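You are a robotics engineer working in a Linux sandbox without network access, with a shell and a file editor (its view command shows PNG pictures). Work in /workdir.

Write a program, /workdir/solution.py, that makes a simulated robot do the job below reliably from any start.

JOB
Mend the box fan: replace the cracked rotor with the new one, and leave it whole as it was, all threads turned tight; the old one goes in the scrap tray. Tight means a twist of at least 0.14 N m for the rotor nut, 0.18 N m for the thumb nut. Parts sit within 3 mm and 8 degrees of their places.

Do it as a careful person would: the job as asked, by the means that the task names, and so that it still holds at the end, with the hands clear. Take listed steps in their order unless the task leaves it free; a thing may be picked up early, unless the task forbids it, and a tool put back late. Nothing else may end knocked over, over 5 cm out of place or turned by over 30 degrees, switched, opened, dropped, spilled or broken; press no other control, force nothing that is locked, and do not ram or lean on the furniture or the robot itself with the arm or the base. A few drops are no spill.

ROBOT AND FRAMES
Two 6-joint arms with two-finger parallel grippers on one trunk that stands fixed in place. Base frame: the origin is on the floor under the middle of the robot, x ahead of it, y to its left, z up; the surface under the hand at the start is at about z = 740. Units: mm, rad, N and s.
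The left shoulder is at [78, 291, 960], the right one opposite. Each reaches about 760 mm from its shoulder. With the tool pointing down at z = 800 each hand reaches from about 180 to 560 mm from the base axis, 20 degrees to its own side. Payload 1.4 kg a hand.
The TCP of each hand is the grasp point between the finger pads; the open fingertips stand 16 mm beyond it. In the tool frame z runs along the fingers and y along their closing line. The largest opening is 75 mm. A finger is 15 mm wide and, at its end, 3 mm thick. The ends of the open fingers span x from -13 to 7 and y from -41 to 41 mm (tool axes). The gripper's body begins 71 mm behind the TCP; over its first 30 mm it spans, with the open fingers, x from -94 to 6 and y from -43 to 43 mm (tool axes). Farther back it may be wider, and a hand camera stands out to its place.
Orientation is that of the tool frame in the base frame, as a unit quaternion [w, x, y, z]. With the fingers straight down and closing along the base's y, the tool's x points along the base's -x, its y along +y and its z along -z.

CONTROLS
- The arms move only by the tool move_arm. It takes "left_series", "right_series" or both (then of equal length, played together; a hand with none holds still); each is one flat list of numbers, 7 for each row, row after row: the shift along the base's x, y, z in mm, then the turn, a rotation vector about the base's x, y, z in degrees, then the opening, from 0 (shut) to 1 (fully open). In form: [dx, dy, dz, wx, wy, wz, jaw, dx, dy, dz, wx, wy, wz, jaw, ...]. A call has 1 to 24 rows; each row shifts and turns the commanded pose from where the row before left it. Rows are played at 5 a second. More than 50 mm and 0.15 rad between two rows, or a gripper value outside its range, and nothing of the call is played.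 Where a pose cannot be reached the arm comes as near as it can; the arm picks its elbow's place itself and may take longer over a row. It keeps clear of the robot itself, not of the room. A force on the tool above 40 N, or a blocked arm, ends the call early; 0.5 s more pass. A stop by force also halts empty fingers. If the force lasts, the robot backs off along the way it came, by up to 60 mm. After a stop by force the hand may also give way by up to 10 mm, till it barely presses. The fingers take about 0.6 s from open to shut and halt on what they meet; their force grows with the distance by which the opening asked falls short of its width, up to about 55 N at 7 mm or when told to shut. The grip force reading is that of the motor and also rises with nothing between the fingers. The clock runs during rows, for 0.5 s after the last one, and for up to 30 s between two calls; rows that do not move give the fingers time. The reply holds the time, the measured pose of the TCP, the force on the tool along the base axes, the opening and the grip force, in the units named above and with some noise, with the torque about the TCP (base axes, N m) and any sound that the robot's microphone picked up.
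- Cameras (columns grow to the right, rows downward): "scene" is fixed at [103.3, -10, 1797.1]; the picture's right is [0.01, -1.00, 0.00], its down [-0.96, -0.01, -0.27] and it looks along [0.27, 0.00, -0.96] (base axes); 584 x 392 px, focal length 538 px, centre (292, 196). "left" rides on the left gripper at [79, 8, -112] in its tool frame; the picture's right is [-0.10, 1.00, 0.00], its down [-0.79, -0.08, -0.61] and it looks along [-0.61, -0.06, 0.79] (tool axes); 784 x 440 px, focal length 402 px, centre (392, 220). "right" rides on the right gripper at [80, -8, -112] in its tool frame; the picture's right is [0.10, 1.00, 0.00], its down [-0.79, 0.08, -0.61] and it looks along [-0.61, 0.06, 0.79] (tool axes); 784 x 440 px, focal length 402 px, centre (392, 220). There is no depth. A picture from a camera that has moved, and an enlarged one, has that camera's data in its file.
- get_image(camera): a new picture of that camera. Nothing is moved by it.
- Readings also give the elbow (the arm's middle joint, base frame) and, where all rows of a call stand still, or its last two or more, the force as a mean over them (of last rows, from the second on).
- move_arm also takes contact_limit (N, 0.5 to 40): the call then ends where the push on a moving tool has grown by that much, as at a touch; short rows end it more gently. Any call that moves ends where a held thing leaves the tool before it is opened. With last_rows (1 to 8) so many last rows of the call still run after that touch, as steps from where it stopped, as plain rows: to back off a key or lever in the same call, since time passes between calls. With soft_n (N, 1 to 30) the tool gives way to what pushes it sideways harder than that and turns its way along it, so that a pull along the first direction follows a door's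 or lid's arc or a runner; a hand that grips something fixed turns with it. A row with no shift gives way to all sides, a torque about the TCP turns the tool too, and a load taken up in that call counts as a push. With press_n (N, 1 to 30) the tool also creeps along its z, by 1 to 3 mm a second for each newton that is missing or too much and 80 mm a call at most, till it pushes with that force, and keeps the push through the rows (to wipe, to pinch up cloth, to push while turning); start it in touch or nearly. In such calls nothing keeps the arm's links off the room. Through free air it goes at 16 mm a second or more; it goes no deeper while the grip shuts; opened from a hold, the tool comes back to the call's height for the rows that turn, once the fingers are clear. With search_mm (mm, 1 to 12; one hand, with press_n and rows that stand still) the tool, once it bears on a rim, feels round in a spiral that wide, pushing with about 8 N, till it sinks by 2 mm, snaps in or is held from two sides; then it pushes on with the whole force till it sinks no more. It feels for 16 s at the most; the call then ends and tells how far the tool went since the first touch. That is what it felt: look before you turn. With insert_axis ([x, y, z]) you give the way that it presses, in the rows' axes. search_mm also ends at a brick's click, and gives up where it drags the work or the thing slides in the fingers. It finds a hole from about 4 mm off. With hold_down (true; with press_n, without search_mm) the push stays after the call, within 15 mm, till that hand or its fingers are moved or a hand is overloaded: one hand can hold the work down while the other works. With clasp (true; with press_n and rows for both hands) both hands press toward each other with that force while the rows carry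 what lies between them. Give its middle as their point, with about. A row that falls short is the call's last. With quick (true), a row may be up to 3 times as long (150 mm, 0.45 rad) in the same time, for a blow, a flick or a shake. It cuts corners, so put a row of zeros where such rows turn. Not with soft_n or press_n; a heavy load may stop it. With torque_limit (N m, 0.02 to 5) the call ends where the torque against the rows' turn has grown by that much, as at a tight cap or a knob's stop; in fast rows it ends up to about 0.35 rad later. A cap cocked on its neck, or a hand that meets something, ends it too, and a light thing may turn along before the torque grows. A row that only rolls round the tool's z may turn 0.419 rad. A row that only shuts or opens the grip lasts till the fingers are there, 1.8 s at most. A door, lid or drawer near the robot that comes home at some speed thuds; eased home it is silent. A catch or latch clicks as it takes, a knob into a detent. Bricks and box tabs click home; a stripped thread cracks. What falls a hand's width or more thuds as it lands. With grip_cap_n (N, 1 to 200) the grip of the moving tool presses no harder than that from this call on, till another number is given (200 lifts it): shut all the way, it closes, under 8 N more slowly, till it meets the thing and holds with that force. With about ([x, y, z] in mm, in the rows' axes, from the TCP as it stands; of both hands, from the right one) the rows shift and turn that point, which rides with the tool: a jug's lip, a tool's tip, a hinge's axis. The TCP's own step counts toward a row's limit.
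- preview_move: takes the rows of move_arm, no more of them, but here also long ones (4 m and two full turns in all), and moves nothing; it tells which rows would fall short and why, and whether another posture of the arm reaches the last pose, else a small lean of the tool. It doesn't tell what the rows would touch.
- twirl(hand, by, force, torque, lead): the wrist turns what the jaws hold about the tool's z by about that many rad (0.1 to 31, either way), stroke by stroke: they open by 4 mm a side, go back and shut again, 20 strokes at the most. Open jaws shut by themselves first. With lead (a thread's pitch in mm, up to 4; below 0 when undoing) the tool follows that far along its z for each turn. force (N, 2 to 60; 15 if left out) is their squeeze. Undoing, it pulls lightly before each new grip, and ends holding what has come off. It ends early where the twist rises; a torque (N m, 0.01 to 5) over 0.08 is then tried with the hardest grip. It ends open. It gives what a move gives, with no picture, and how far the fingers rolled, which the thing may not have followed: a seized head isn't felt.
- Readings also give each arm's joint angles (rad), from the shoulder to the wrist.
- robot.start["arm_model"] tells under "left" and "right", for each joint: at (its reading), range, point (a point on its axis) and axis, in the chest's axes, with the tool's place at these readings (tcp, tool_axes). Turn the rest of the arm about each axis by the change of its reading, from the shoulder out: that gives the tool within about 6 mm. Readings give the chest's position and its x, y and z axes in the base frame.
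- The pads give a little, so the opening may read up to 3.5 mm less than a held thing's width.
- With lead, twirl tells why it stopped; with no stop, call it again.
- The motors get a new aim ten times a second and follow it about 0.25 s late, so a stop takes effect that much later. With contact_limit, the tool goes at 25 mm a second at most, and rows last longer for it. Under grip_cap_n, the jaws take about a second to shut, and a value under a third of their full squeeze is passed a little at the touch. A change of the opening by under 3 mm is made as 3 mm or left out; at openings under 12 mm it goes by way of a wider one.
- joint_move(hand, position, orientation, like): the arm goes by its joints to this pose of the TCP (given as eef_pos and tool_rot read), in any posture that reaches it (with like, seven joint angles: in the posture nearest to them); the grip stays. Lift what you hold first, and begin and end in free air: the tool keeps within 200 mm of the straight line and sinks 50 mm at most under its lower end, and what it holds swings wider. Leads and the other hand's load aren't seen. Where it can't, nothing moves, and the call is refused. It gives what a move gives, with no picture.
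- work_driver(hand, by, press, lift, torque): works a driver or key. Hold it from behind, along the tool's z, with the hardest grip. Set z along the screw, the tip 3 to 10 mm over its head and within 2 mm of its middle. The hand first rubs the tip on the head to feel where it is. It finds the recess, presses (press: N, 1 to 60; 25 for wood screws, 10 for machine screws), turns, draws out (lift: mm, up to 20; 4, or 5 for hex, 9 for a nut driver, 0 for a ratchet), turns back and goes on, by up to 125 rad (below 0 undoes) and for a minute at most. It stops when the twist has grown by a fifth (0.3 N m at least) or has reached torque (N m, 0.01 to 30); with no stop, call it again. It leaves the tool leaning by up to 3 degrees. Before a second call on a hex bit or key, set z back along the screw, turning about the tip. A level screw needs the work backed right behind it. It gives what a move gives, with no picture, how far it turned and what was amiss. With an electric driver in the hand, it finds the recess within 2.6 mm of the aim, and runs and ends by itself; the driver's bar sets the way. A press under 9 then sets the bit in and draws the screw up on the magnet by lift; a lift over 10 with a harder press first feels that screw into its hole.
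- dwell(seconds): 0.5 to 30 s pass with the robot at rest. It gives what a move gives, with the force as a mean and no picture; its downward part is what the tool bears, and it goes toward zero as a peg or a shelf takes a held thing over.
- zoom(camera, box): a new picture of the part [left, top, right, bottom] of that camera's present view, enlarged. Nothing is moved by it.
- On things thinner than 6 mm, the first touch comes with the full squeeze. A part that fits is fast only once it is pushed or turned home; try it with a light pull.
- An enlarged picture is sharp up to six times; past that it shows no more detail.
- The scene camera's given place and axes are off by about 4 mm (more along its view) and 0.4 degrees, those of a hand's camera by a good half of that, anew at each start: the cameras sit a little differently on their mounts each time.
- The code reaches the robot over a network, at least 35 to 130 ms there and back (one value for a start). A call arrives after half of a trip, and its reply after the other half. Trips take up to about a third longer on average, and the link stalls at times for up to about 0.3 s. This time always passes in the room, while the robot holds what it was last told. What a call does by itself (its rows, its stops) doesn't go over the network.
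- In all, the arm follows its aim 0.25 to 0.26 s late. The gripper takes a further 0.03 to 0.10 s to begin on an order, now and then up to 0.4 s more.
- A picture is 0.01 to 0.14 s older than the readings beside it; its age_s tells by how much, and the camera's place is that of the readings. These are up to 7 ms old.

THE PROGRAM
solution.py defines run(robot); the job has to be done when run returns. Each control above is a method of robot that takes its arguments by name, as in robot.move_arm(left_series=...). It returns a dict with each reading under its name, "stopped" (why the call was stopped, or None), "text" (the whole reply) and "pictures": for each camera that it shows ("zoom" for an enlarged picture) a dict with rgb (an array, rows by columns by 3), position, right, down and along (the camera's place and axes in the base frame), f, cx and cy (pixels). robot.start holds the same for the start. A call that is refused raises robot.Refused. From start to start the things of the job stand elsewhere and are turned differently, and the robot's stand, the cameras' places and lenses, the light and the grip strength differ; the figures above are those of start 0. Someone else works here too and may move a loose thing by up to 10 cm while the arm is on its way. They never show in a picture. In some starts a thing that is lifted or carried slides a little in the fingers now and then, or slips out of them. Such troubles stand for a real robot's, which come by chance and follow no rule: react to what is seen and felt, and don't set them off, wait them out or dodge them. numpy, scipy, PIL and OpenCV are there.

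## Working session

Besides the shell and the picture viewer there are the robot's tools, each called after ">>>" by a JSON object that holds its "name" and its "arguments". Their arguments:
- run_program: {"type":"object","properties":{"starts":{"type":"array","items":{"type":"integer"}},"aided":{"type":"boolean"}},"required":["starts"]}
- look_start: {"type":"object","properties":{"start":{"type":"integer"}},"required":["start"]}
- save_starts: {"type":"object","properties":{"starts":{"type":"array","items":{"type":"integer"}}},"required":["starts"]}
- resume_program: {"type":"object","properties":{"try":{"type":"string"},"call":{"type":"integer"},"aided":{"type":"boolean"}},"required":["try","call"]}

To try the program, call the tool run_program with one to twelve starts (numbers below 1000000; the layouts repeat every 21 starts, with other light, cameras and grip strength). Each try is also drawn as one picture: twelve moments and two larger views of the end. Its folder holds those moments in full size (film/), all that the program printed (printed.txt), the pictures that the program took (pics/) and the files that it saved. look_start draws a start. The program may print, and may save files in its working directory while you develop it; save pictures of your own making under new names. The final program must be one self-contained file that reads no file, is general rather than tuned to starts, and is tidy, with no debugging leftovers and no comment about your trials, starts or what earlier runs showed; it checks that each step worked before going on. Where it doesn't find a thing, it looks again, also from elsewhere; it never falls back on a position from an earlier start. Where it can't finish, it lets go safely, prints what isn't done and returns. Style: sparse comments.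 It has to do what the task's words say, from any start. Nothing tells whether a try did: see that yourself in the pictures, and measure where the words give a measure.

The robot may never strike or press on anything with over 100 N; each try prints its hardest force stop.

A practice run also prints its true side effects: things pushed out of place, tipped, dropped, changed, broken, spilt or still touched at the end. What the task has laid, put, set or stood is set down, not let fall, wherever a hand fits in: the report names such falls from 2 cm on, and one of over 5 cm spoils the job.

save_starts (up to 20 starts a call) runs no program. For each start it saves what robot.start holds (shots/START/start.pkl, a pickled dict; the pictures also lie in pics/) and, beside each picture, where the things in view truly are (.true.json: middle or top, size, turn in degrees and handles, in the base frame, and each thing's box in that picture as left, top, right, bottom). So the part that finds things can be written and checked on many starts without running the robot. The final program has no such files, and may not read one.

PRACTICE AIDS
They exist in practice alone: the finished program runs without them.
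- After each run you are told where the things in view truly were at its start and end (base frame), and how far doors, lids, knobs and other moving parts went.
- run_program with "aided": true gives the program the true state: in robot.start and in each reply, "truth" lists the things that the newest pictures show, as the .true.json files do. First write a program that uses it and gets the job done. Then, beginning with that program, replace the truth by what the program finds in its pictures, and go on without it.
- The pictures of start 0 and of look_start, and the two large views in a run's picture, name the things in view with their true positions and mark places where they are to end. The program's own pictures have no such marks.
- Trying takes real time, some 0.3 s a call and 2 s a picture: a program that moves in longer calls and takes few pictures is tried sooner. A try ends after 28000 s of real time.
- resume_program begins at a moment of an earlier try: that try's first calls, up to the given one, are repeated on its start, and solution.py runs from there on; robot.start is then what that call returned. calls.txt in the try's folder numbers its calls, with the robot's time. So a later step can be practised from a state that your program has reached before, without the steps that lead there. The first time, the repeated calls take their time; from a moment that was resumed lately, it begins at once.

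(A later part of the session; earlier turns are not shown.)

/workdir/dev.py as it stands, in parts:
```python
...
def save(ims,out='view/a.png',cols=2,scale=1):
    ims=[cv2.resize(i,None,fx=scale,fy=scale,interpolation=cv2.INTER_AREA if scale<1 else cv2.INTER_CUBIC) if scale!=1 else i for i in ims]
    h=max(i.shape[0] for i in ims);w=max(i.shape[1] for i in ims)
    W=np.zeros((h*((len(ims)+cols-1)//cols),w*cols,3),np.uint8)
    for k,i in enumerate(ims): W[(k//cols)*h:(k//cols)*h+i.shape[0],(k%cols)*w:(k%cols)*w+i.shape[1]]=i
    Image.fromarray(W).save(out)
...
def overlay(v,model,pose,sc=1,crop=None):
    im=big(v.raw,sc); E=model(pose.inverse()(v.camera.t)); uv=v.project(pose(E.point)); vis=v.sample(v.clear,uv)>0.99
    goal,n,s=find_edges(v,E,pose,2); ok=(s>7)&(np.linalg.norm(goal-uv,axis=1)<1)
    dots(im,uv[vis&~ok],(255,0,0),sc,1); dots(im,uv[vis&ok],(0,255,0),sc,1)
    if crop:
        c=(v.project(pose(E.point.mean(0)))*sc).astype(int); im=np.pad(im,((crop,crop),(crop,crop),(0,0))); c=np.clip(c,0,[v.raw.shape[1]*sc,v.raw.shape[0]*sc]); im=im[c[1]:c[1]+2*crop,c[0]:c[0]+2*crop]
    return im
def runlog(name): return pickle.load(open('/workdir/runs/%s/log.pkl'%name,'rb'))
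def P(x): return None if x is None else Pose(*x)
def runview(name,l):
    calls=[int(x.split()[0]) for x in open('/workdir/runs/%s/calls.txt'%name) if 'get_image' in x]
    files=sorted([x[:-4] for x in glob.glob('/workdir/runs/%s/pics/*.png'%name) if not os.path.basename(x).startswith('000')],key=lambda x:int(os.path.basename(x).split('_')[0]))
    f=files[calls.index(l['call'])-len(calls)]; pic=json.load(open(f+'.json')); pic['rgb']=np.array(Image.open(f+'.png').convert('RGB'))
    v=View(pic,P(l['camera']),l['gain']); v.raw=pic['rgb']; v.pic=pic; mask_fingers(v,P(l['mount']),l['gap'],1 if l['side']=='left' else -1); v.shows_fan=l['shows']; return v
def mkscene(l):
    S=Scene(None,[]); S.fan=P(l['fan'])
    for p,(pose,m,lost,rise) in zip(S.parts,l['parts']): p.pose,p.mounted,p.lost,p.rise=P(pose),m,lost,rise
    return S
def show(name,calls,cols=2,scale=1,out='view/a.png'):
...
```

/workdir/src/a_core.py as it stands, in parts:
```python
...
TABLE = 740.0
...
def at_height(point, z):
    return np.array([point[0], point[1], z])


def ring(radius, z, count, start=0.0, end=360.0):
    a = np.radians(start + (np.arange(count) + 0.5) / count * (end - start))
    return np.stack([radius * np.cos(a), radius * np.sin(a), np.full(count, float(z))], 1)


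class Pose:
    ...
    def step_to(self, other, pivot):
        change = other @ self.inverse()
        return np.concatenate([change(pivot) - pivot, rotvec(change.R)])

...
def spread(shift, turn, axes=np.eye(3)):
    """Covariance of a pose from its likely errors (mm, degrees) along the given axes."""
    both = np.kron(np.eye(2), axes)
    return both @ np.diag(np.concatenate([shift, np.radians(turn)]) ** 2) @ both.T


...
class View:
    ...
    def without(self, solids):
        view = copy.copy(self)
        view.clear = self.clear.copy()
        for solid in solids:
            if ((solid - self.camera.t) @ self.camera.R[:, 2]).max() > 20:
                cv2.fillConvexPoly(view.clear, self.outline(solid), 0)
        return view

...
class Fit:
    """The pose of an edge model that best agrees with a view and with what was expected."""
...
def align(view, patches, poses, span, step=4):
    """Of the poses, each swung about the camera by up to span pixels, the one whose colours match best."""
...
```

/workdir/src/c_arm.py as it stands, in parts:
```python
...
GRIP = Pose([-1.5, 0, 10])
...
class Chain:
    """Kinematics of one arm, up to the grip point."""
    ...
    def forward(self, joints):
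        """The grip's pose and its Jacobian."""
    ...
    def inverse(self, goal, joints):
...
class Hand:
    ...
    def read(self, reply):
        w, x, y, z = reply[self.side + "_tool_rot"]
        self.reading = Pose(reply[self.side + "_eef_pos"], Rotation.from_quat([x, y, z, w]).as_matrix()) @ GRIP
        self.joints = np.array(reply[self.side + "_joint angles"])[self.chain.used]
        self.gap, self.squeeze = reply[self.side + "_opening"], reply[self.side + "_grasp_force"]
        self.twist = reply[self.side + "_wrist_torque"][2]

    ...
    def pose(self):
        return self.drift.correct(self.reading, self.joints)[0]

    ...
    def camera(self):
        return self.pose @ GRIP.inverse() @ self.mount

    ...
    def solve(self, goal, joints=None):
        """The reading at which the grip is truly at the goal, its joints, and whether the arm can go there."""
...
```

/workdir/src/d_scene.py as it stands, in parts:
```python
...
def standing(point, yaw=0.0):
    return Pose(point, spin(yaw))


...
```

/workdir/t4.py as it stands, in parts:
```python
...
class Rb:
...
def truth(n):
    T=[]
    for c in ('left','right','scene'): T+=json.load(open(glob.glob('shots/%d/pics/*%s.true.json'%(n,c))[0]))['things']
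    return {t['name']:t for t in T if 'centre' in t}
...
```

```bash
cd /workdir; awk '$1>=20&&$1<=66' runs/024_start25/trace.txt | sed -e "s/'quick': True/q/" -e 's/ Tz.*gap/ gap/' | cut -c1-190
```

```text
  20   17.5    mv r 3 [ 67.1 -70.6  -8.8  -1.5 -12.6  -9.8] jaw 75 {q} F [-3.2  1.4 -0.6] gap 74.9 0.1 
  21   17.5 look r at [ -54.2 -347.1  189.1] yaw -10 True 48/53 innov [ 0.4  2.1 -0.2] [0.1 0.1 0.4]
  22   19.2    mv r 4 [  1.  150.3  30.4  -1.6   4.8  44.7] jaw 75 {q} F [4.9 1.5 1.8] gap 74.9 0.1 
  23   19.2 look r at [ -52.1 -201.8  221. ] yaw 35 True 165/187 innov [-0.7 -0.4 -0.7] [-0.1  0.2  0.1]
  23   19.2 ==== step 1 take_off thumb nut real 24
  23   19.2 >> take_off thumb nut
  23   19.2 >> loosen thumb nut
  24   22.3    mv r 6 [-136.7 -184.5  -30.1    4.   -13.8  -34.9] jaw 75 {q} F [ 2.7 -1.8  1.4] gap 74.9 0.1 
  25   25.8    mv l 12 [ 257.3 -432.   -65.7   -1.7   -4.   -93. ] jaw 35 {q} F [-6.5  2.8 -0.5] gap 34.9 0.1 
  26   25.8 look l at [ 53.   65.3 111.7] yaw -92 True 30/193 34/195 115/152 innov [ -7.7   9.1 -14.7] [1.1 1.4 0.3]
  27   27.3    mv l 1 [  6.2  -8.8 -11.9  -0.8  -0.9  -0.4] jaw 35 {q} F [ 8.  -3.2  0.3] gap 34.9 0.1 
  28   29.1    mv l 6 [ -7.4  -4.   -0.2  -9.5   4.5 117.3] jaw 35 {q} F [-0.8  0.2 -1.5] gap 34.9 0.2 
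  29   29.1 look l at [55.8 55.5 96.4] yaw 25 False 0/54 0/54 0/54 innov [ 0. -0.  0.] [ 0.  0. -0.]
  30   31.3    mv l 6 [   7.     5.2   -0.7    9.6   -5.  -115.2] jaw 35 {q} F [-9.   4.  -1.2] gap 34.9 0.0 
  31   31.3 look l at [56.3 55.4 93.9] yaw -91 False 45/173 44/173 45/173 innov [ 0. -0.  0.] [-0. -0. -0.]
  32   32.4    mv l 1 [ 0.2  1.4  1.8 -0.2 -0.2 -0.2] jaw 35  F [-8.2  4.  -0.9] gap 34.9 0.0 
  33   33.4    mv l 4 [  0.2  -0.1 -20.4   0.    0.1   0. ] jaw 35 {'contact_limit': 10.0} F [-4.8  1.5 -1.3] gap 34.9 0.1 ["stopped in row 2 (left hand): the force on the tool changed by as
  33   33.4 !! TROUBLE the fingers did not get round a thumb nut
  33   33.4 >> recover
  34   34.1    mv l 1 [0. 0. 0. 0. 0. 0.] jaw 35  F [ 4.3 -2.  -0.3] gap 34.9 0.0 
  35   35.1    mv l 2 [-1.1  0.5 -2.2  0.2  0.3 -0.1] jaw 45  F [ 5.6 -3.   0.6] gap 45.1 0.1 
  36   35.9    mv l 1 [-2.3  0.7 26.8  0.2  0.   0.1] jaw 45  F [-1.9  0.4 -0.7] gap 45.1 0.2 
  37   36.7    mv r 1 [0. 0. 0. 0. 0. 0.] jaw 75  F [ 0.1 -0.1 -0.4] gap 74.9 0.1 
  37   36.7 >> take_off thumb nut
  37   36.7 >> loosen thumb nut
  38   38.5    mv r 1 [ 0.2  1.5  1.4 -0.  -0.1 -0.1] jaw 75 {q} F [-1.   0.  -2.1] gap 74.9 0.1 
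  39   39.5    mv l 2 [ 3.2  0.9 -1.4 -5.3 -0.3 -2.4] jaw 35 {q} F [ 7.8 -4.6  1. ] gap 34.9 0.0 
  40   39.5 look l at [ 55.6  57.8 119.9] yaw -93 False 10/185 12/188 13/189 innov [ 0. -0.  0.] [-0. -0. -0.]
  40   39.5 !! TROUBLE the fan is not where it was
  40   39.5 >> recover
  41   40.8    mv l 1 [0. 0. 0. 0. 0. 0.] jaw 35  F [ 3.3 -1.4  0.7] gap 34.9 0.0 
  42   42.0    mv l 2 [-1.3  0.9 -2.6  0.2  0.4  0. ] jaw 45  F [ 3.9 -3.2  0. ] gap 45.1 0.1 
  43   42.7    mv r 1 [0. 0. 0. 0. 0. 0.] jaw 75  F [-0.5 -0.3 -0.2] gap 74.9 0.1 
  43   42.7 >> take_off thumb nut
  43   42.7 >> loosen thumb nut
  44   44.5    mv r 1 [-0.6  1.2  1.  -0.  -0.1 -0.1] jaw 75 {q} F [ 2.9 -2.2  1.2] gap 74.9 0.1 
  45   45.7    mv l 2 [ 2.  -1.3  3.7 -0.2 -0.5 -0. ] jaw 35 {q} F [ 7.  -3.4  1.1] gap 34.9 0.0 
  46   45.7 look l at [ 57.7  57.6 123.6] yaw -93 False 19/193 18/190 34/183 innov [ 0. -0.  0.] [ 0. -0. -0.]
  46   45.7 !! TROUBLE the fan is not where it was
  46   45.7 >> recover
  47   47.0    mv l 1 [0. 0. 0. 0. 0. 0.] jaw 35  F [ 3.2 -1.   1.1] gap 34.9 0.1 
  48   48.0    mv l 2 [-0.4 -0.1 -0.3  0.1  0.1 -0.1] jaw 45  F [ 4.5 -2.2  0.9] gap 45.1 0.0 
  49   48.8    mv r 1 [0. 0. 0. 0. 0. 0.] jaw 75  F [ 0.7 -2.  -0.1] gap 74.9 0.1 
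  49   48.8 >> take_off thumb nut
  49   48.8 >> loosen thumb nut
  50   50.5    mv r 1 [-0.2  0.5  0.3  0.  -0.  -0.1] jaw 75 {q} F [ 0.7 -1.5 -0.3] gap 74.9 0.0 
  51   51.5    mv l 2 [-0.  -0.2 -0.7 -0.1 -0.   0.3] jaw 35 {q} F [ 5.7 -3.   0.5] gap 34.9 0.0 
  52   51.5 look l at [ 55.8  57.8 120.7] yaw -93 False 13/187 34/183 54/184 innov [ 0. -0.  0.] [-0.  0. -0.]
  52   51.5 !! TROUBLE the fan is not where it was
  52   51.5 >> recover
  53   52.8    mv l 1 [0. 0. 0. 0. 0. 0.] jaw 35  F [ 5.9 -3.4  0.6] gap 34.9 0.1 
  54   54.1    mv l 2 [-0.6  0.3 -0.7  0.1  0.2 -0.1] jaw 45  F [ 5.7 -2.  -1.1] gap 45.1 0.1 
  55   54.9    mv r 1 [0. 0. 0. 0. 0. 0.] jaw 75  F [ 0.9 -2.  -0.4] gap 74.9 0.1 
  55   54.9 >> take_off thumb nut
  55   54.9 >> loosen thumb nut
  56   56.9    mv r 1 [-0.2  0.5  0.4  0.  -0.  -0.1] jaw 75 {q} F [ 2.  -3.6  0.8] gap 74.9 0.1 
  57   58.0    mv l 2 [ 1.1 -0.6  1.3 -0.3 -0.4  0.3] jaw 35 {q} F [ 6.1 -2.8  1.5] gap 34.9 0.2 
  58   58.0 look l at [ 62.5  56.2 127.8] yaw -92 True 20/189 17/188 110/185 innov [ 5.7 -0.7  6.3] [-0.8 -1.   0.9]
  59   59.3    mv l 1 [ -4.6   0.2 -31.1   0.9   0.9  -0.9] jaw 35 {q} F [-9.   5.2 -1.6] gap 34.9 0.0 
  60   61.1    mv l 6 [ -7.7  -6.8   0.7  -9.1   3.5 124.6] jaw 35 {q} F [-6.5  4.6  0.7] gap 34.9 0.1 
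  61   61.1 look l at [61.1 59.7 97.3] yaw 32 True 33/55 33/55 0/53 innov [3.6 4.2 1.2] [ 0.4 -0.1 -0.3]
  62   63.3    mv l 6 [   6.9    6.7   -1.5    9.3   -3.7 -125.3] jaw 35 {q} F [-8.1  3.6 -0.8] gap 34.9 0.0 
  63   63.3 look l at [57.1 53.  99.1] yaw -94 True 147/180 109/187 127/184 innov [ 0.6 -2.8  2.7] [-0.2 -0.5 -0.6]
  64   64.6    mv l 1 [ 0.1  3.6 -2.1  0.3  0.7  0.5] jaw 35  F [ 3.1 -2.8  0.3] gap 34.9 0.0 
  65   66.7    mv l 5 [  0.2  -0.1 -19.8  -0.   -0.    0. ] jaw 35 {'contact_limit': 10.0} F [-4.2  3.2 -0.2] gap 34.9 0.0 ["stopped in row 5 (left hand): the force on the tool changed by as
  65   66.7 !! TROUBLE the fingers did not get round a thumb nut
  65   66.7 >> recover
  66   67.4    mv l 1 [0. 0. 0. 0. 0. 0.] jaw 35  F [-4.9  3.6 -1. ] gap 34.9 0.0 
```

```bash
cd /workdir; python - <<'E'
from dev import *
L=runlog('024_start25'); cs=[l['call'] for l in L if l['call']>22][:9]; print(cs)
show('024_start25',cs,3,0.66)
E
```

```text
[23, 26, 29, 31, 40, 46, 52, 58, 61]
```

View /workdir/view/a.png

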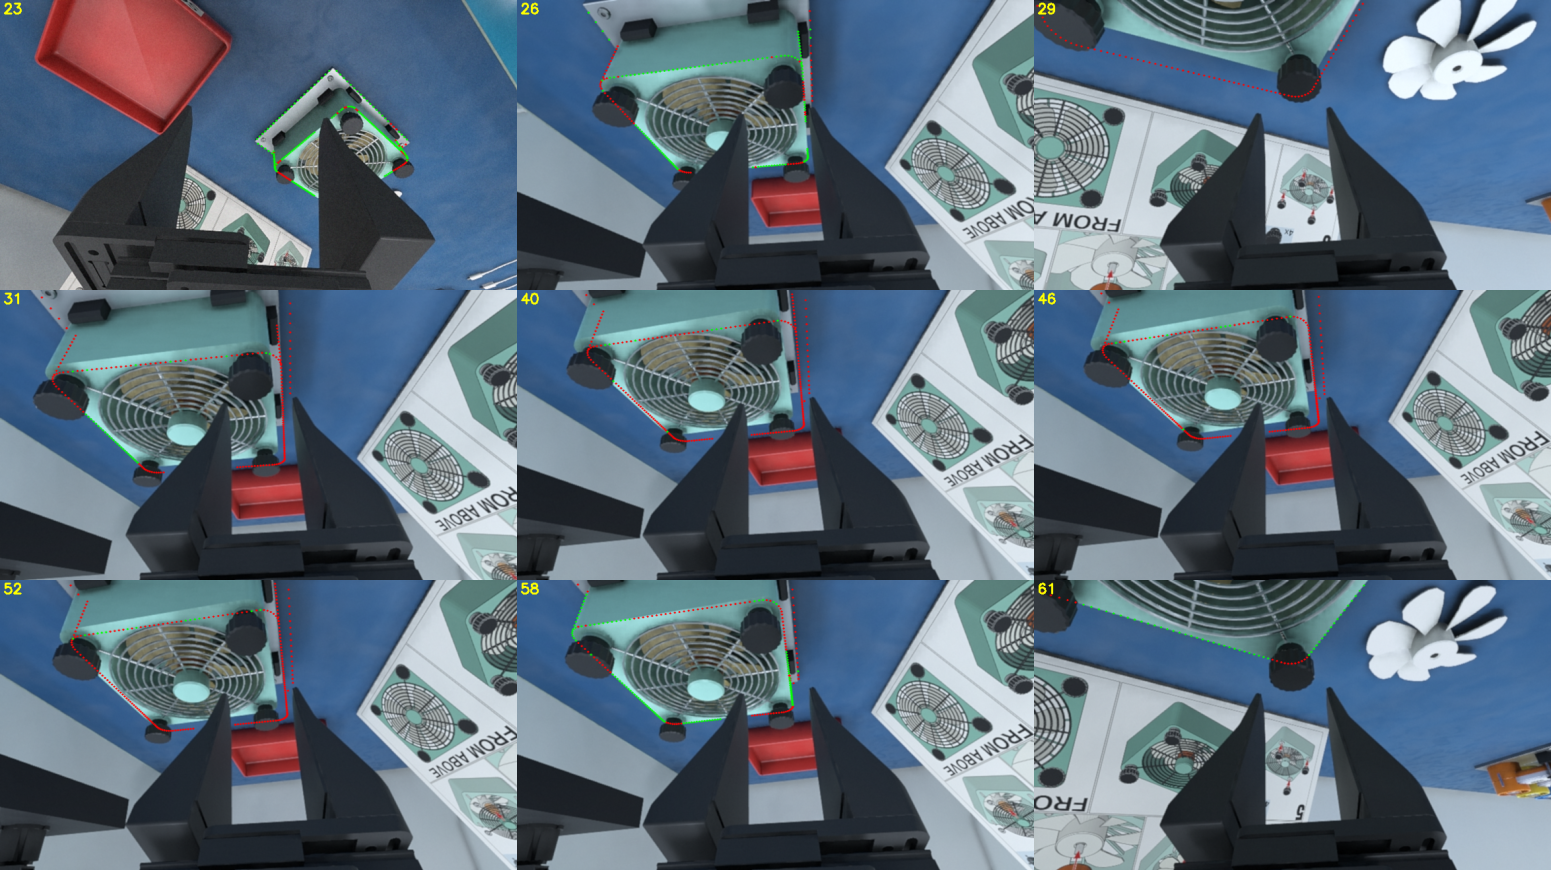

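```bash
cd /workdir; cat > t8.py <<'E'
from dev import *
name=sys.argv[1]; L={l['call']:l for l in runlog(name)}; ims=[]
for c in map(int,sys.argv[2:]):
    l=L[c]; v=runview(name,l); S=mkscene(l); before=P(l['before']); after=P(l['pose'])
    v.camera=before@GRIP.inverse()@P(l['mount'])
    hidden=[n.pose(s) for n in S.thumb_nuts if n.mounted for s in n.solids]
    rest=v.without(hidden); raw=v.raw
    im=overlay(rest,S.fan_model,S.fan); ims.append(im)
    best=None
    for st in [S.fan, align(rest,fan_patches,[S.fan],80), before@after.inverse()@S.fan]+[S.fan+v.camera.R@s for s in ring(8,0,6)]:
        f=Fit(v,S.fan_model,S.fan,spread([15]*3,[4]*3),before.t,st,reaches=(12,8,5,3,2,2))
        seen=S.fan@f.pose.inverse()@before; d=before.step_to(seen,before.t)
        print(c,f.good,f.visible,d[:3],np.degrees(d[3:]),np.sqrt(np.diag(f.cov))[:3])
        if best is None or f.good>best.good: best=f
    v.raw=overlay(v,S.fan_model,best.pose)
    for n in S.thumb_nuts:
        if n.mounted: v.raw=overlay(v,n.edges,best.pose@S.fan.inverse()@n.pose)
    ims.append(v.raw); print(l['joints'], v.pic.get('age_s'), P(l['reading'])(GRIP.inverse()(P(l['mount']).t))-np.array(v.pic['position']))
save(ims)
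E
python t8.py 024_start25 26 40
```

```text
26 49 221 [-2.67 -4.15 -1.97] [ 0.59 -0.63  1.24] [1.4  0.82 1.54]
26 156 196 [ -8.32   9.53 -13.69] [1.4  1.1  0.47] [0.39 0.35 0.41]
26 155 196 [ -8.34   9.53 -13.69] [1.4  1.1  0.47] [0.39 0.35 0.41]
26 75 197 [ -8.76  -9.64 -11.22] [ 2.22  0.19 -0.21] [0.6  0.64 1.09]
26 56 221 [ 0.63  8.57 -3.12] [2.17 1.14 0.61] [1.27 1.39 1.33]
26 47 221 [ 1.05 -1.51  6.54] [ 2.66 -1.81 -0.5 ] [1.52 0.77 1.37]
26 44 223 [ 4.69 -2.42  4.7 ] [ 0.55 -0.23  1.36] [1.77 0.92 1.81]
26 45 222 [ 4.41 -4.57  7.17] [ 0.93  2.72 -0.35] [1.96 1.1  2.35]
26 67 205 [-7.76 -1.22  0.16] [-1.08  1.47 -0.3 ] [0.73 0.62 1.36]
[ 0.54  1.03  0.69  1.17  1.28 -1.05] 0.032 [-0.35 -3.69 -1.24]
40 124 225 [6.04 6.07 8.67] [-2.8  -2.5   0.48] [0.45 0.49 0.8 ]
40 173 223 [ 6.99 -1.68 10.53] [-0.62 -2.1   0.22] [0.36 0.27 0.41]
40 122 225 [6.11 6.12 8.51] [-2.84 -2.44  0.49] [0.45 0.49 0.77]
40 33 220 [ 0.75  2.69 -3.28] [-0.42  0.21 -0.06] [10.79  8.37  9.21]
40 96 225 [ 5.92 14.8  10.79] [-0.84 -2.46  0.52] [0.58 0.71 1.32]
40 115 224 [5.99 6.36 8.11] [-2.95 -2.36  0.6 ] [0.44 0.55 0.81]
40 173 223 [ 6.99 -1.68 10.53] [-0.62 -2.1   0.22] [0.36 0.27 0.41]
40 68 204 [-6.11 -1.79 10.41] [-0.59 -1.97  0.1 ] [4.96 1.79 3.56]
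40 68 201 [-9.39 -3.36  7.42] [-1.28 -1.81  0.  ] [5.22 1.86 3.67]
[ 0.52  0.99  0.75  1.1   1.2  -1.06] 0.037 [-0.42 -4.84 -1.1 ]
```

View /workdir/view/a.png

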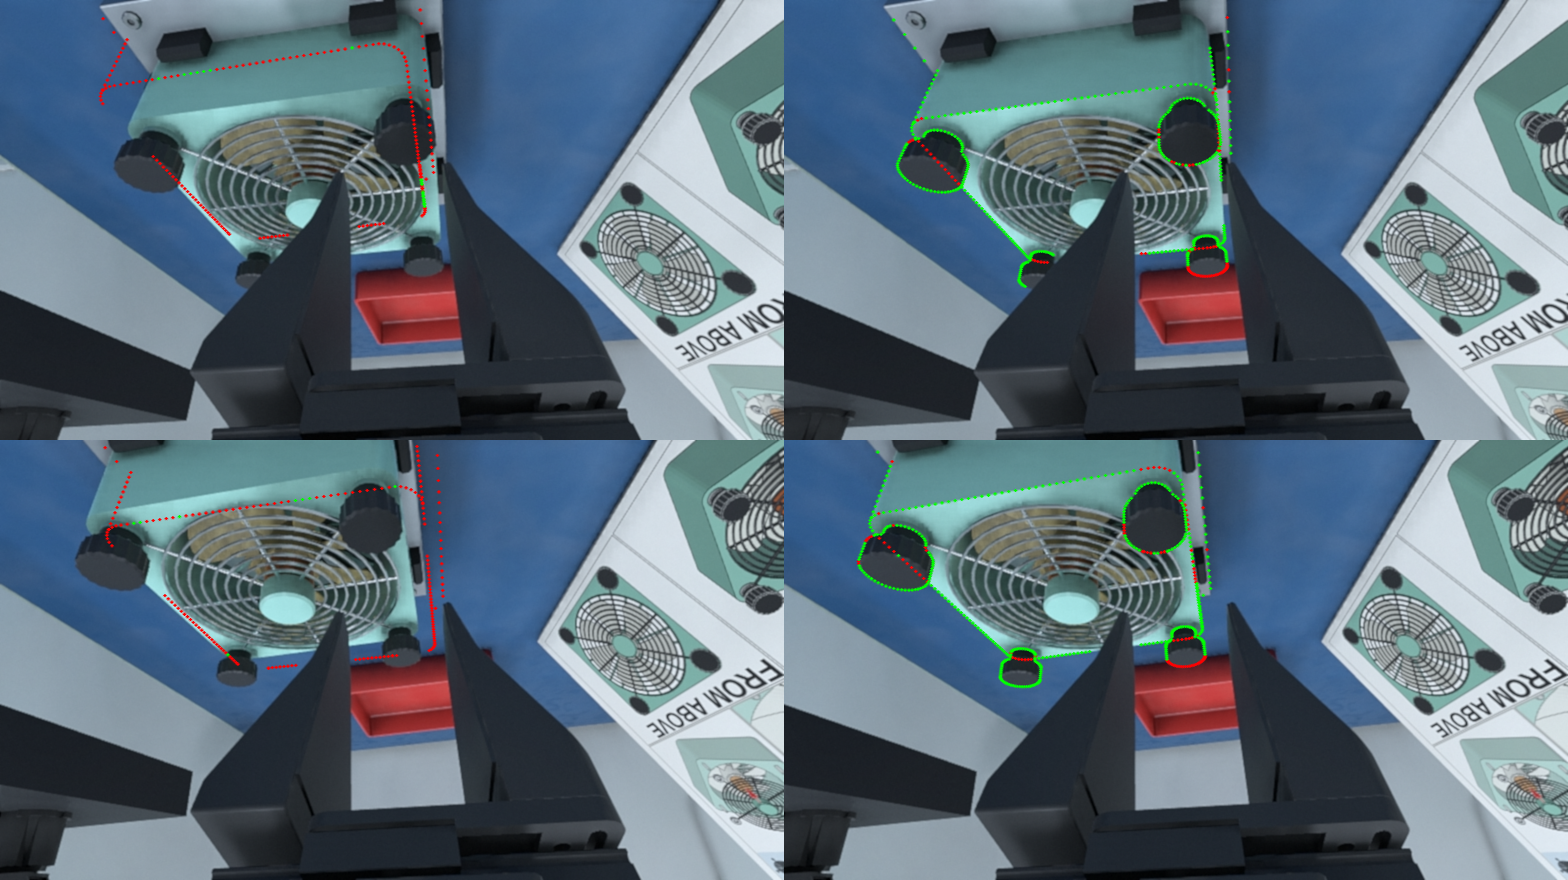

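```bash
cd /workdir; cat > t9.py <<'E'
from t4 import *
def wide(name,l,S,v):
    before=P(l['before']); after=P(l['pose']); v.camera=before@GRIP.inverse()@P(l['mount'])
    hid=[n.pose(s) for n in S.thumb_nuts if n.mounted for s in n.solids]
    if l['part'] is not None: hid+=[(before@P(l['hold']))(s) for s in S.parts[l['part']].solids]
    rest=v.without(hid); best=None
    for st in [before@after.inverse()@S.fan,None]+[S.fan+v.camera.R@s for s in ring(8,0,6)]:
        f=Fit(v if l['part'] is None else rest,S.fan_model,S.fan,spread([15]*3,[4]*3),before.t,st or align(rest,fan_patches,[S.fan],80),reaches=(12,8,5,3,2,2))
        if best is None or f.good>best.good: best=f
        if best.share>0.78: break
    return best, S.fan@best.pose.inverse()@before
if __name__=='__main__':
    name=sys.argv[1]; side=sys.argv[2]; r=Rb(0); ch=Chain(r.start,side); out=[]; q0=None
    for l in runlog(name):
        if l['side']!=side or not int(sys.argv[3])<=l['call']<=int(sys.argv[4]): continue
        v=runview(name,l); S=mkscene(l); f,seen=wide(name,l,S,v)
        if f.good<60: continue
        rd=P(l['reading']); d=rd.step_to(seen,rd.t); pose,J=ch.forward(l['joints']); b=P(l['before']).step_to(seen,seen.t)
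        print(l['call'],'%3d/%3d'%(f.good,f.visible),'q',l['joints'],'err',d[:3].round(1),np.degrees(d[3:]).round(1),'dq',np.degrees(np.linalg.solve(J,d)).round(1),'fk',(pose.t-rd.t).round(1),'inn',b[:3].round(1))
E
python t9.py 024_start25 left 0 90; python t9.py 024_start32 left 0 75
```

```text
4 153/190 q [0.76 0.28 1.5  1.36 1.57 0.76] err [0.  0.3 0. ] [ 2.3  3.  -0. ] dq [-0.2  3.7 -4.3  4.3 -0.4 -0.3] fk [0.2 0.  0.1] inn [0.  0.3 0. ]
8 157/191 q [0.51 0.47 1.38 1.36 1.55 0.25] err [ 0.8 -1.7  3.3] [1.3 3.3 0.1] dq [-0.1  4.  -5.8  5.3 -0.5  0. ] fk [0.7 0.  0.3] inn [ 2.3 -0.2  3. ]
10 108/130 q [-0.12  0.24  1.69  1.29  1.6  -0.12] err [-0.7 -9.   3.5] [-1.8  2.8  0. ] dq [ 0.8  2.4 -3.2  3.8 -1.5  0.7] fk [ 0.3 -0.3  0.1] inn [-3.1  1.4  1.2]
14 115/145 q [ 0.18  0.34  1.48  1.27  1.58 -0.42] err [-2.8 -7.4 -1.1] [-0.7  3.4 -0.3] dq [ 0.6  2.9 -3.5  3.8 -1.3  0.4] fk [-0.   0.2 -0.5] inn [-5.3  1.8 -2.8]
26 155/196 q [ 0.54  1.03  0.69  1.17  1.28 -1.05] err [-10.9   5.9 -17.5] [ 2.7  5.1 -0.1] dq [-0.1  5.7 -7.9  7.9 -0.3 -0.1] fk [-0.  -0.4  0.3] inn [ -8.7   9.8 -13.3]
31 171/217 q [ 0.55  1.07  0.67  1.12  1.29 -1.  ] err [-6.2  3.1 -9.7] [ 1.9  3.7 -0.3] dq [-0.1  5.8 -9.7  8.1 -0.4 -0.2] fk [-0.  -0.3  0.2] inn [ 4.2 -1.6  8.5]
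40 173/223 q [ 0.52  0.99  0.75  1.1   1.2  -1.06] err [-2.3  1.6 -6.3] [ 1.4  3.1 -0.2] dq [-0.1  5.2 -8.9  7.2 -0.4 -0.3] fk [ 0.2 -0.4  0.2] inn [ 6.6 -1.5 10.8]
46 174/224 q [ 0.52  0.99  0.73  1.12  1.2  -1.06] err [-3.6  1.5 -7.6] [ 1.5  3.1 -0.2] dq [-0.   4.9 -8.2  6.8 -0.3 -0.2] fk [-0.1 -0.8  0.2] inn [ 5.2 -1.5  9.6]
52 172/223 q [ 0.52  0.99  0.74  1.11  1.2  -1.07] err [-3.1  2.1 -7.4] [ 1.5  3.1 -0.2] dq [-0.1  5.  -8.3  6.9 -0.4 -0.3] fk [ 0.3 -0.   0.4] inn [ 5.8 -1.   9.7]
58 175/223 q [ 0.52  0.99  0.75  1.1   1.2  -1.06] err [-3.3  1.8 -7.5] [ 1.5  3.2 -0.3] dq [-0.1  5.1 -8.7  7.2 -0.3 -0.3] fk [-0.2 -0.  -0.8] inn [ 5.5 -1.2  9.6]
63 173/215 q [ 0.52  0.99  0.87  1.01  1.2  -1.08] err [-2.9  0.9 -5.8] [ 1.5  3.1 -0.4] dq [-0.1  4.6 -8.   7.  -0.4 -0.4] fk [ 0.1  0.2 -0.3] inn [ 0.3 -2.1  3.9]
72 179/222 q [ 0.52  1.    0.76  1.12  1.2  -1.06] err [-3.2  0.8 -6.1] [ 1.4  3.1 -0.4] dq [-0.   5.1 -8.9  7.3 -0.5 -0.4] fk [-0.2 -0.3 -0.9] inn [0.6 0.  2.1]
77 148/181 q [ 0.51  1.03  0.79  1.08  1.18 -1.16] err [-3.1  0.8 -5.1] [ 1.4  3.2 -0.3] dq [-0.   5.1 -9.2  7.6 -0.4 -0.3] fk [0.5 0.2 0.2] inn [ 1.  -0.8  2.7]
4 184/229 q [0.58 0.34 1.43 1.38 1.57 0.57] err [-0.1  0.1  1.3] [1.  1.3 0. ] dq [ 0.1  1.6 -2.3  2.3  0.2  0.1] fk [ 0.4 -0.1 -0.4] inn [-0.   0.   1.3]
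8 170/202 q [0.51 0.5  1.35 1.4  1.54 0.26] err [0.8 0.9 1.7] [0.4 0.9 0. ] dq [-0.2  1.  -1.7  1.6 -0.  -0.2] fk [0.1 0.  0.2] inn [ 1.   0.9 -0.1]
10 124/142 q [-0.09  0.28  1.65  1.32  1.58 -0.09] err [-2.3 -1.9  3.6] [-0.4  1.   0. ] dq [ 0.1  0.3 -1.   1.6 -0.4  0.1] fk [ 0.6 -0.2 -0. ] inn [-1.7  1.4  1.9]
14 152/194 q [ 0.2   0.42  1.35  1.35  1.57 -0.41] err [-2.4 -0.8  1. ] [ 0.   1.2 -0.3] dq [ 0.1  0.7 -1.1  1.6 -0.2 -0.2] fk [ 0.4 -0.   0.3] inn [-1.2 -0.8 -0.8]
26 173/220 q [ 0.46  0.98  0.78  1.23  1.35 -1.04] err [-0.5  3.9 -1.7] [ 0.8  1.  -0.1] dq [-0.3  1.4 -2.3  2.2  0.2 -0.4] fk [ 0.1 -0.6 -0.2] inn [-1.3  1.7 -1.9]
31 141/169 q [ 0.47  1.05  0.75  1.23  1.32 -1.25] err [-0.6  3.9 -2.1] [ 0.8  1.1 -0.1] dq [-0.3  1.6 -2.7  2.5  0.2 -0.4] fk [ 0.2  0.2 -0.1] inn [-0.5 -0.3 -0.4]
40 169/220 q [ 0.47  1.    0.75  1.23  1.34 -1.04] err [-0.4  4.6 -3. ] [ 0.8  1.2 -0.1] dq [-0.4  1.6 -2.5  2.4  0.1 -0.5] fk [ 0.1 -0.4  0. ] inn [-0.1  0.7 -0.9]
45 128/178 q [ 0.47  1.03  0.78  1.21  1.33 -1.17] err [-0.3  3.5 -1.2] [ 0.7  1.1 -0.1] dq [-0.3  1.8 -3.2  2.8  0.  -0.4] fk [ 0.   0.1 -0.2] inn [-0.  -0.5  1.5]
55 170/220 q [ 0.47  1.    0.75  1.24  1.34 -1.04] err [-0.   5.1 -2.9] [ 0.7  1.2 -0.1] dq [-0.5  1.6 -2.5  2.3 -0.  -0.6] fk [ 0.5 -0.5  0.1] inn [ 0.4  1.9 -1.2]
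60 135/177 q [ 0.47  1.02  0.79  1.19  1.32 -1.17] err [-0.   3.7 -1.5] [ 0.7  1.1 -0.1] dq [-0.3  1.8 -3.2  2.9  0.1 -0.5] fk [ 0.3 -0.7 -0.2] inn [-0.4 -1.1  0.8]
69 153/181 q [ 0.47  1.03  0.86  1.12  1.33 -1.18] err [-0.   2.9 -1.2] [ 0.7  1.  -0.6] dq [-0.2  1.6 -2.9  2.7  0.1 -0.9] fk [ 0.6 -0.5  0.3] inn [ 0.1 -0.7  0.3]
73 129/172 q [ 0.47  1.03  0.86  1.13  1.32 -1.17] err [ 0.4  3.1 -1.2] [ 0.8  1.1 -0.7] dq [-0.2  2.  -3.6  3.2  0.1 -1. ] fk [ 0.1  0.  -0.2] inn [ 0.4 -0.1  0.1]
```

```bash
cd /workdir; python - <<'E'
s=open('t9.py').read()
s=s.replace("        rd=P(l['reading']);","        c=truth(int(name.split('start')[1])%21)['box fan case']['centre']; seen=standing(at_height(c,TABLE))@S.fan.inverse()@seen if 1 else seen; l['before']=(lambda p:(p.t,p.R))(standing(at_height(c,TABLE))@S.fan.inverse()@P(l['before']))\n        rd=P(l['reading']);")
s=s.replace(",'fk',(pose.t-rd.t).round(1)","")
open('t9.py','w').write(s)
E
python t9.py 024_start25 left 0 90; echo; python t9.py 024_start32 left 0 60;  echo; python t9.py 024_start32 right 140 300
```

```text
4 153/190 q [0.76 0.28 1.5  1.36 1.57 0.76] err [2.3 9.  0. ] [2.3 3.  0.1] dq [-1.6  2.7 -3.   4.  -0.4 -1.5] inn [0.  0.3 0. ]
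8 157/191 q [0.51 0.47 1.38 1.36 1.55 0.25] err [3.  7.2 3.3] [1.3 3.3 0.2] dq [-1.4  3.4 -4.9  5.1 -0.4 -1.2] inn [ 2.3 -0.2  3. ]
10 108/130 q [-0.12  0.24  1.69  1.29  1.6  -0.12] err [ 1.1 -0.2  3.5] [-1.8  2.8  0.1] dq [-0.7  3.1 -3.9  3.9 -1.4 -0.7] inn [-3.1  1.4  1.2]
14 115/145 q [ 0.18  0.34  1.48  1.27  1.58 -0.42] err [-0.8  1.6 -1.1] [-0.7  3.4 -0.2] dq [-0.9  3.  -3.6  3.8 -1.4 -1. ] inn [-5.3  1.8 -2.8]
26 155/196 q [ 0.54  1.03  0.69  1.17  1.28 -1.05] err [ -8.5  15.1 -17.5] [ 2.6  5.1 -0. ] dq [-1.1  4.5 -5.7  7.1 -0.6 -1. ] inn [ -8.7   9.8 -13.3]
31 171/217 q [ 0.55  1.07  0.67  1.12  1.29 -1.  ] err [-3.7 12.3 -9.7] [ 1.9  3.7 -0.2] dq [-1.   4.5 -7.2  7.2 -0.6 -1.1] inn [ 4.2 -1.6  8.5]
40 173/223 q [ 0.52  0.99  0.75  1.1   1.2  -1.06] err [ 0.1 10.8 -6.3] [ 1.4  3.1 -0.1] dq [-1.2  4.2 -7.2  6.8 -0.7 -1.2] inn [ 6.6 -1.5 10.8]
46 174/224 q [ 0.52  0.99  0.73  1.12  1.2  -1.06] err [-1.2 10.8 -7.6] [ 1.5  3.1 -0.1] dq [-1.1  3.9 -6.4  6.3 -0.6 -1.1] inn [ 5.2 -1.5  9.6]
52 172/223 q [ 0.52  0.99  0.74  1.11  1.2  -1.07] err [-0.7 11.3 -7.4] [ 1.4  3.1 -0.1] dq [-1.2  4.  -6.6  6.5 -0.6 -1.2] inn [ 5.8 -1.   9.7]
58 175/223 q [ 0.52  0.99  0.75  1.1   1.2  -1.06] err [-0.8 11.  -7.5] [ 1.5  3.2 -0.1] dq [-1.1  4.2 -7.   6.8 -0.6 -1.2] inn [ 5.5 -1.2  9.6]
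63 173/215 q [ 0.52  0.99  0.87  1.01  1.2  -1.08] err [-0.5 10.2 -5.8] [ 1.5  3.1 -0.3] dq [-1.1  3.8 -6.6  6.7 -0.7 -1.4] inn [ 0.3 -2.1  3.9]
72 179/222 q [ 0.52  1.    0.76  1.12  1.2  -1.06] err [-0.8 10.  -6.1] [ 1.4  3.1 -0.3] dq [-1.1  4.2 -7.2  6.9 -0.7 -1.4] inn [0.6 0.  2.1]
77 148/181 q [ 0.51  1.03  0.79  1.08  1.18 -1.16] err [-0.7 10.  -5.1] [ 1.4  3.2 -0.2] dq [-1.1  4.3 -7.6  7.3 -0.6 -1.2] inn [ 1.  -0.8  2.7]

4 184/229 q [0.58 0.34 1.43 1.38 1.57 0.57] err [0.3 2.3 1.3] [ 1.   1.2 -0.9] dq [-0.1  1.5 -2.1  2.2  0.2 -1. ] inn [-0.   0.   1.3]
8 170/202 q [0.51 0.5  1.35 1.4  1.54 0.26] err [1.4 2.7 1.7] [ 0.4  0.9 -0.9] dq [-0.3  1.  -1.7  1.6  0.1 -1.2] inn [ 1.   0.9 -0.1]
10 124/142 q [-0.09  0.28  1.65  1.32  1.58 -0.09] err [1.5 0.2 3.6] [-0.4  1.  -0.9] dq [-0.   1.2 -2.   1.9 -0.2 -0.9] inn [-1.6  1.5  1.9]
14 152/194 q [ 0.2   0.42  1.35  1.35  1.57 -0.41] err [0.1 0.1 1. ] [ 0.   1.2 -1.2] dq [-0.   1.2 -1.8  1.8 -0.2 -1.2] inn [-1.3 -0.8 -0.8]
26 173/220 q [ 0.46  0.98  0.78  1.23  1.35 -1.04] err [-0.6  3.1 -1.7] [ 0.8  1.  -1. ] dq [-0.2  1.6 -2.7  2.6  0.1 -1.2] inn [-1.3  1.8 -1.9]
31 141/169 q [ 0.47  1.05  0.75  1.23  1.32 -1.25] err [-0.9  3.  -2.1] [ 0.8  1.1 -1. ] dq [-0.2  1.9 -3.1  2.9  0.1 -1.2] inn [-0.5 -0.2 -0.4]
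40 169/220 q [ 0.47  1.    0.75  1.23  1.34 -1.04] err [-0.6  3.8 -3. ] [ 0.8  1.2 -1. ] dq [-0.3  1.9 -2.9  2.7 -0.  -1.3] inn [-0.   0.7 -0.9]
45 128/178 q [ 0.47  1.03  0.78  1.21  1.33 -1.17] err [-0.6  2.6 -1.2] [ 0.7  1.1 -1. ] dq [-0.2  2.  -3.5  3.2 -0.1 -1.3] inn [-0.  -0.5  1.5]
55 170/220 q [ 0.47  1.    0.75  1.24  1.34 -1.04] err [-0.2  4.2 -2.9] [ 0.7  1.2 -1. ] dq [-0.4  1.8 -2.9  2.7 -0.1 -1.4] inn [ 0.5  1.9 -1.2]
60 135/177 q [ 0.47  1.02  0.79  1.19  1.32 -1.17] err [-0.3  2.9 -1.5] [ 0.7  1.1 -1. ] dq [-0.2  2.  -3.6  3.2 -0.  -1.3] inn [-0.4 -1.1  0.8]

151 140/217 q [ 0.65  0.54  1.58  0.71  1.47 -0.26] err [  1.4 -14.4  -3.8] [-4.   2.  -2.4] dq [-0.7  2.1 -3.   4.8  2.4  1. ] inn [ 0.8  1.3 -7.2]
156  67/120 q [0.67 0.68 1.44 1.05 1.77 1.88] err [ 5.2 -8.5  5. ] [-2.8  0.5 -1.2] dq [-0.5  1.5 -3.9  4.7  1.9  0.8] inn [1.9 9.9 0.4]
162  72/113 q [0.68 0.72 1.46 1.03 1.75 1.86] err [  4.2 -10.4  -0.1] [-4.6  1.1 -0.9] dq [-0.2  2.8 -5.   6.   2.9  0.9] inn [ 0.6  7.9 -5.3]
166  68/109 q [0.67 0.71 1.47 1.   1.81 1.89] err [  6.5 -12.5   0.4] [-4.6  1.1 -1.2] dq [-0.6  3.  -5.3  6.1  2.9  0.7] inn [ 3.   5.6 -4.9]
170  67/112 q [0.67 0.71 1.46 1.01 1.79 1.89] err [ 5.4 -7.6  5.9] [-4.7  1.  -1.2] dq [ 0.1  3.  -6.8  7.8  3.   1.4] inn [ 1.9 10.7  0.7]
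174  76/116 q [0.67 0.71 1.45 1.02 1.79 1.89] err [ 5.8 -6.9  6.6] [-4.8  1.1 -1. ] dq [ 0.1  3.3 -7.4  8.2  3.   1.3] inn [ 2.3 11.3  1.3]
176 152/209 q [ 0.65  0.64  1.57  0.64  1.46 -0.24] err [  0.9 -12.8  -5.3] [-4.7  2.1 -2.6] dq [-0.3  2.7 -3.9  5.6  3.   1.5] inn [ 1.1  4.4 -8.5]
182 128/196 q [ 0.65  0.59  1.65  0.59  1.48 -0.26] err [  1.5 -12.8  -9.5] [-4.   1.8 -2.5] dq [-0.5  2.6 -2.5  3.7  2.6  1.3] inn [  3.2   4.  -10.7]
192 177/216 q [ 0.65  0.53  1.59  0.7   1.48 -0.26] err [  2.5 -11.9  -5.3] [-4.5  2.3 -2.7] dq [-0.4  3.2 -4.5  5.8  2.8  1.4] inn [ 4.   4.8 -6.7]
197  72/118 q [0.67 0.68 1.42 1.07 1.78 1.87] err [ 7.  -8.1  2.1] [-5.   1.1 -1.8] dq [-0.   4.  -7.4  7.7  3.2  1.9] inn [ 4.   9.3 -2.8]
202  66/112 q [0.67 0.72 1.44 1.02 1.78 1.87] err [ 6.  -7.1  6. ] [-4.1  1.  -1.5] dq [-0.1  2.9 -6.5  7.3  2.6  1.5] inn [ 2.9 10.4  1.2]
204 121/194 q [ 0.66  0.61  1.64  0.58  1.48 -0.25] err [  0.8 -15.3  -2.2] [-3.2  2.4 -2.3] dq [-1.2  1.5 -2.6  4.9  1.4  0.7] inn [ 1.2  1.7 -4.5]
209 162/196 q [ 0.65  0.59  1.65  0.59  1.48 -0.25] err [  1.7 -13.2  -9.8] [-3.7  1.7 -2.6] dq [-0.7  2.3 -2.   3.1  2.4  1.3] inn [  2.4   4.1 -10.8]
219 125/215 q [ 0.66  0.54  1.58  0.7   1.48 -0.25] err [  2.7 -15.   -3.4] [-4.   2.6 -2.7] dq [-1.1  2.6 -4.   5.8  2.   1.1] inn [ 3.3  2.4 -4.7]
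232  70/112 q [0.67 0.71 1.46 1.01 1.78 1.88] err [ 5.8 -8.2  4.4] [-2.9  0.7 -1.7] dq [-0.6  1.8 -4.3  5.1  1.8  1.2] inn [ 2.1 10.2  0.5]
234 132/170 q [ 0.66  0.6   1.66  0.57  1.48 -0.25] err [  1.1 -12.2  -5.6] [-4.7  2.  -3.1] dq [-0.2  2.6 -3.8  5.3  3.3  1.9] inn [ 1.   5.5 -7.5]
242 124/216 q [ 0.66  0.54  1.58  0.7   1.48 -0.25] err [  1.4 -14.4  -3.9] [-3.8  2.4 -3. ] dq [-0.9  2.3 -3.3  5.2  2.1  1.5] inn [ 1.2  3.4 -5.8]
247  69/118 q [0.67 0.68 1.42 1.07 1.78 1.87] err [  6.4 -10.4   1.5] [-4.5  0.8 -2. ] dq [-0.3  3.1 -5.7  6.5  3.   1.9] inn [ 3.6  7.5 -2.4]
251  72/113 q [0.66 0.71 1.46 1.01 1.78 1.87] err [ 5.3 -7.   5.3] [-3.7  0.8 -1.6] dq [-0.1  2.5 -5.6  6.5  2.4  1.6] inn [ 2.4 10.9  1.4]
253 140/199 q [ 0.65  0.6   1.64  0.59  1.47 -0.25] err [  1.7 -12.4  -5.3] [-4.5  2.1 -2.7] dq [-0.4  2.7 -3.9  5.5  2.9  1.5] inn [ 2.3  4.8 -7.1]
257 163/196 q [ 0.65  0.59  1.64  0.59  1.48 -0.26] err [  2.1 -13.2  -5.6] [-4.5  2.3 -2.7] dq [-0.6  2.9 -4.1  5.7  2.7  1.3] inn [ 3.2  3.4 -6.9]
259 129/198 q [ 0.66  0.58  1.62  0.62  1.48 -0.25] err [  2.9 -15.4  -4.2] [-3.9  2.5 -2.6] dq [-1.2  2.5 -3.7  5.6  1.9  0.9] inn [ 3.5  2.1 -4.9]
262  65/145 q [0.78 0.41 2.01 0.41 1.54 0.01] err [ -0.2 -18.2  -0. ] [-3.7  2.  -2.3] dq [-1.4  0.4 -1.4  5.   1.4  0.5] inn [-2.4  1.2 -0.7]
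269 125/221 q [ 0.48  0.98  0.82  1.1   1.23 -1.07] err [ -4.3 -16.2  -8.5] [-2.   4.6 -2. ] dq [-1.4  3.7 -5.6  6.7 -0.2  0.7] inn [ -2.4  -0.3 -10.1]
276 166/219 q [ 0.49  0.96  0.85  1.09  1.23 -1.06] err [ -2.3 -13.4  -8.2] [-4.5  3.7 -2.6] dq [-0.3  5.1 -8.5  8.2  2.7  1.8] inn [ -0.2   2.1 -10. ]
282 124/221 q [ 0.48  0.98  0.81  1.11  1.23 -1.06] err [ -2.1 -22.3   3.6] [-3.2  4.  -2.3] dq [-1.7  3.5 -8.2  9.6  1.1  0.4] inn [ 0.3 -6.7  1.9]
288 125/219 q [ 0.48  0.98  0.82  1.1   1.23 -1.06] err [ -2.4 -15.7  -7.2] [-1.6  4.2 -2.1] dq [-1.5  3.4 -5.3  6.1 -0.4  0.7] inn [-0.3  0.2 -9. ]
294 129/220 q [ 0.49  0.97  0.83  1.1   1.24 -1.06] err [ -1.8 -16.8  -7.4] [-0.9  4.1 -2.2] dq [-1.9  2.8 -4.   5.1 -1.   0.6] inn [ 0.4 -0.8 -9.2]
300 126/222 q [ 0.49  0.97  0.82  1.1   1.24 -1.06] err [ -1.9 -22.6   3.3] [-3.2  4.1 -2.2] dq [-1.7  3.5 -8.1  9.6  1.   0.3] inn [ 0.5 -6.9  1.6]
```

```bash
cd /workdir; python t8.py 024_start32 151 156 282 | grep -v "^\[" | sort -k1,1n -k2,2nr | awk '{n[$1]++} n[$1]<=3'; grep -E "look r" runs/024_start32/trace.txt | head -12 | cut -c1-170
```

```text
151 140 217 [ 0.85  1.44 -7.22] [-0.66  0.37  0.03] [0.37 0.45 0.75]
151 140 217 [ 0.89  1.48 -7.31] [-0.65  0.39  0.04] [0.37 0.46 0.74]
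151 132 216 [ 0.64  0.95 -6.42] [-0.58  0.41  0.07] [0.34 0.49 0.87]
156 67 120 [1.8  9.88 0.28] [ 0.75 -0.06  0.28] [0.39 3.28 2.27]
156 45 115 [ 1.61 -0.46  1.87] [-0.6  -0.2   0.16] [0.29 1.93 1.69]
156 45 115 [ 1.63 -0.5   1.71] [-0.65 -0.21  0.13] [0.29 1.97 1.72]
282 124 221 [ 0.32 -6.65  1.93] [ 0.11  1.19 -0.01] [0.51 0.55 1.11]
282 117 221 [ 0.49 -1.99 -6.32] [1.79 1.18 0.01] [0.45 0.46 0.65]
282 115 221 [ 0.52 -2.32 -6.15] [2.03 1.2  0.03] [0.44 0.45 0.64]
   5    0.0 look r at [-152.2 -172.6  259.1] yaw -0 True 54/199 59/184 119/194 innov [  4.6 -23.5   2.3] [-2.7  1.3 -0.1]
  17   13.7 look r at [-120.7 -124.3  205.7] yaw 15 True 129/181 129/181 129/181 innov [-1.1  6.5  5.2] [-1.1 -0.  -0.4]
  19   16.1 look r at [-133.1 -337.1  199.1] yaw -0 True 79/118 79/118 79/118 innov [ 3.2 -0.5 -0.5] [-0.1  0.1 -0.5]
  21   17.7 look r at [ -64.7 -407.2  188. ] yaw -10 False 0/3 innov [-0. -0.  0.] [ 0.  0. -0.]
  23   19.2 look r at [ -64.3 -254.7  218.6] yaw 35 False 77/156 78/156 78/156 innov [-0. -0.  0.] [ 0.  0. -0.]
 151  263.1 look r at [-58.1 -62.  120.2] yaw 51 True 70/207 122/207 122/207 innov [-1.2 -2.2 -1.2] [-0.1  0.3  0.1]
 154  266.0 look r at [-57.3 -56.   97.7] yaw -218 False 31/103 32/103 7/102 innov [-0.  0.  0.] [-0.  0. -0.]
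 156  269.2 look r at [-57.6 -56.1  97.2] yaw -70 False 36/95 40/95 9/91 innov [-0.  0.  0.] [ 0.  0. -0.]
 162  289.4 look r at [-67.2 -54.9  79.4] yaw -68 False 14/95 46/95 43/95 innov [-0.  0.  0.] [ 0.  0. -0.]
 166  307.1 look r at [-53.5 -64.1  79.9] yaw -70 False 33/88 33/86 9/86 innov [-0.  0.  0.] [ 0. -0. -0.]
 170  324.5 look r at [-55.3 -59.6  81.6] yaw -70 False 33/90 33/90 10/89 innov [-0.  0.  0.] [ 0. -0. -0.]
 174  341.8 look r at [-56.  -58.8  83.4] yaw -70 False 38/90 36/90 9/88 innov [-0.  0.  0.] [ 0.  0. -0.]
```

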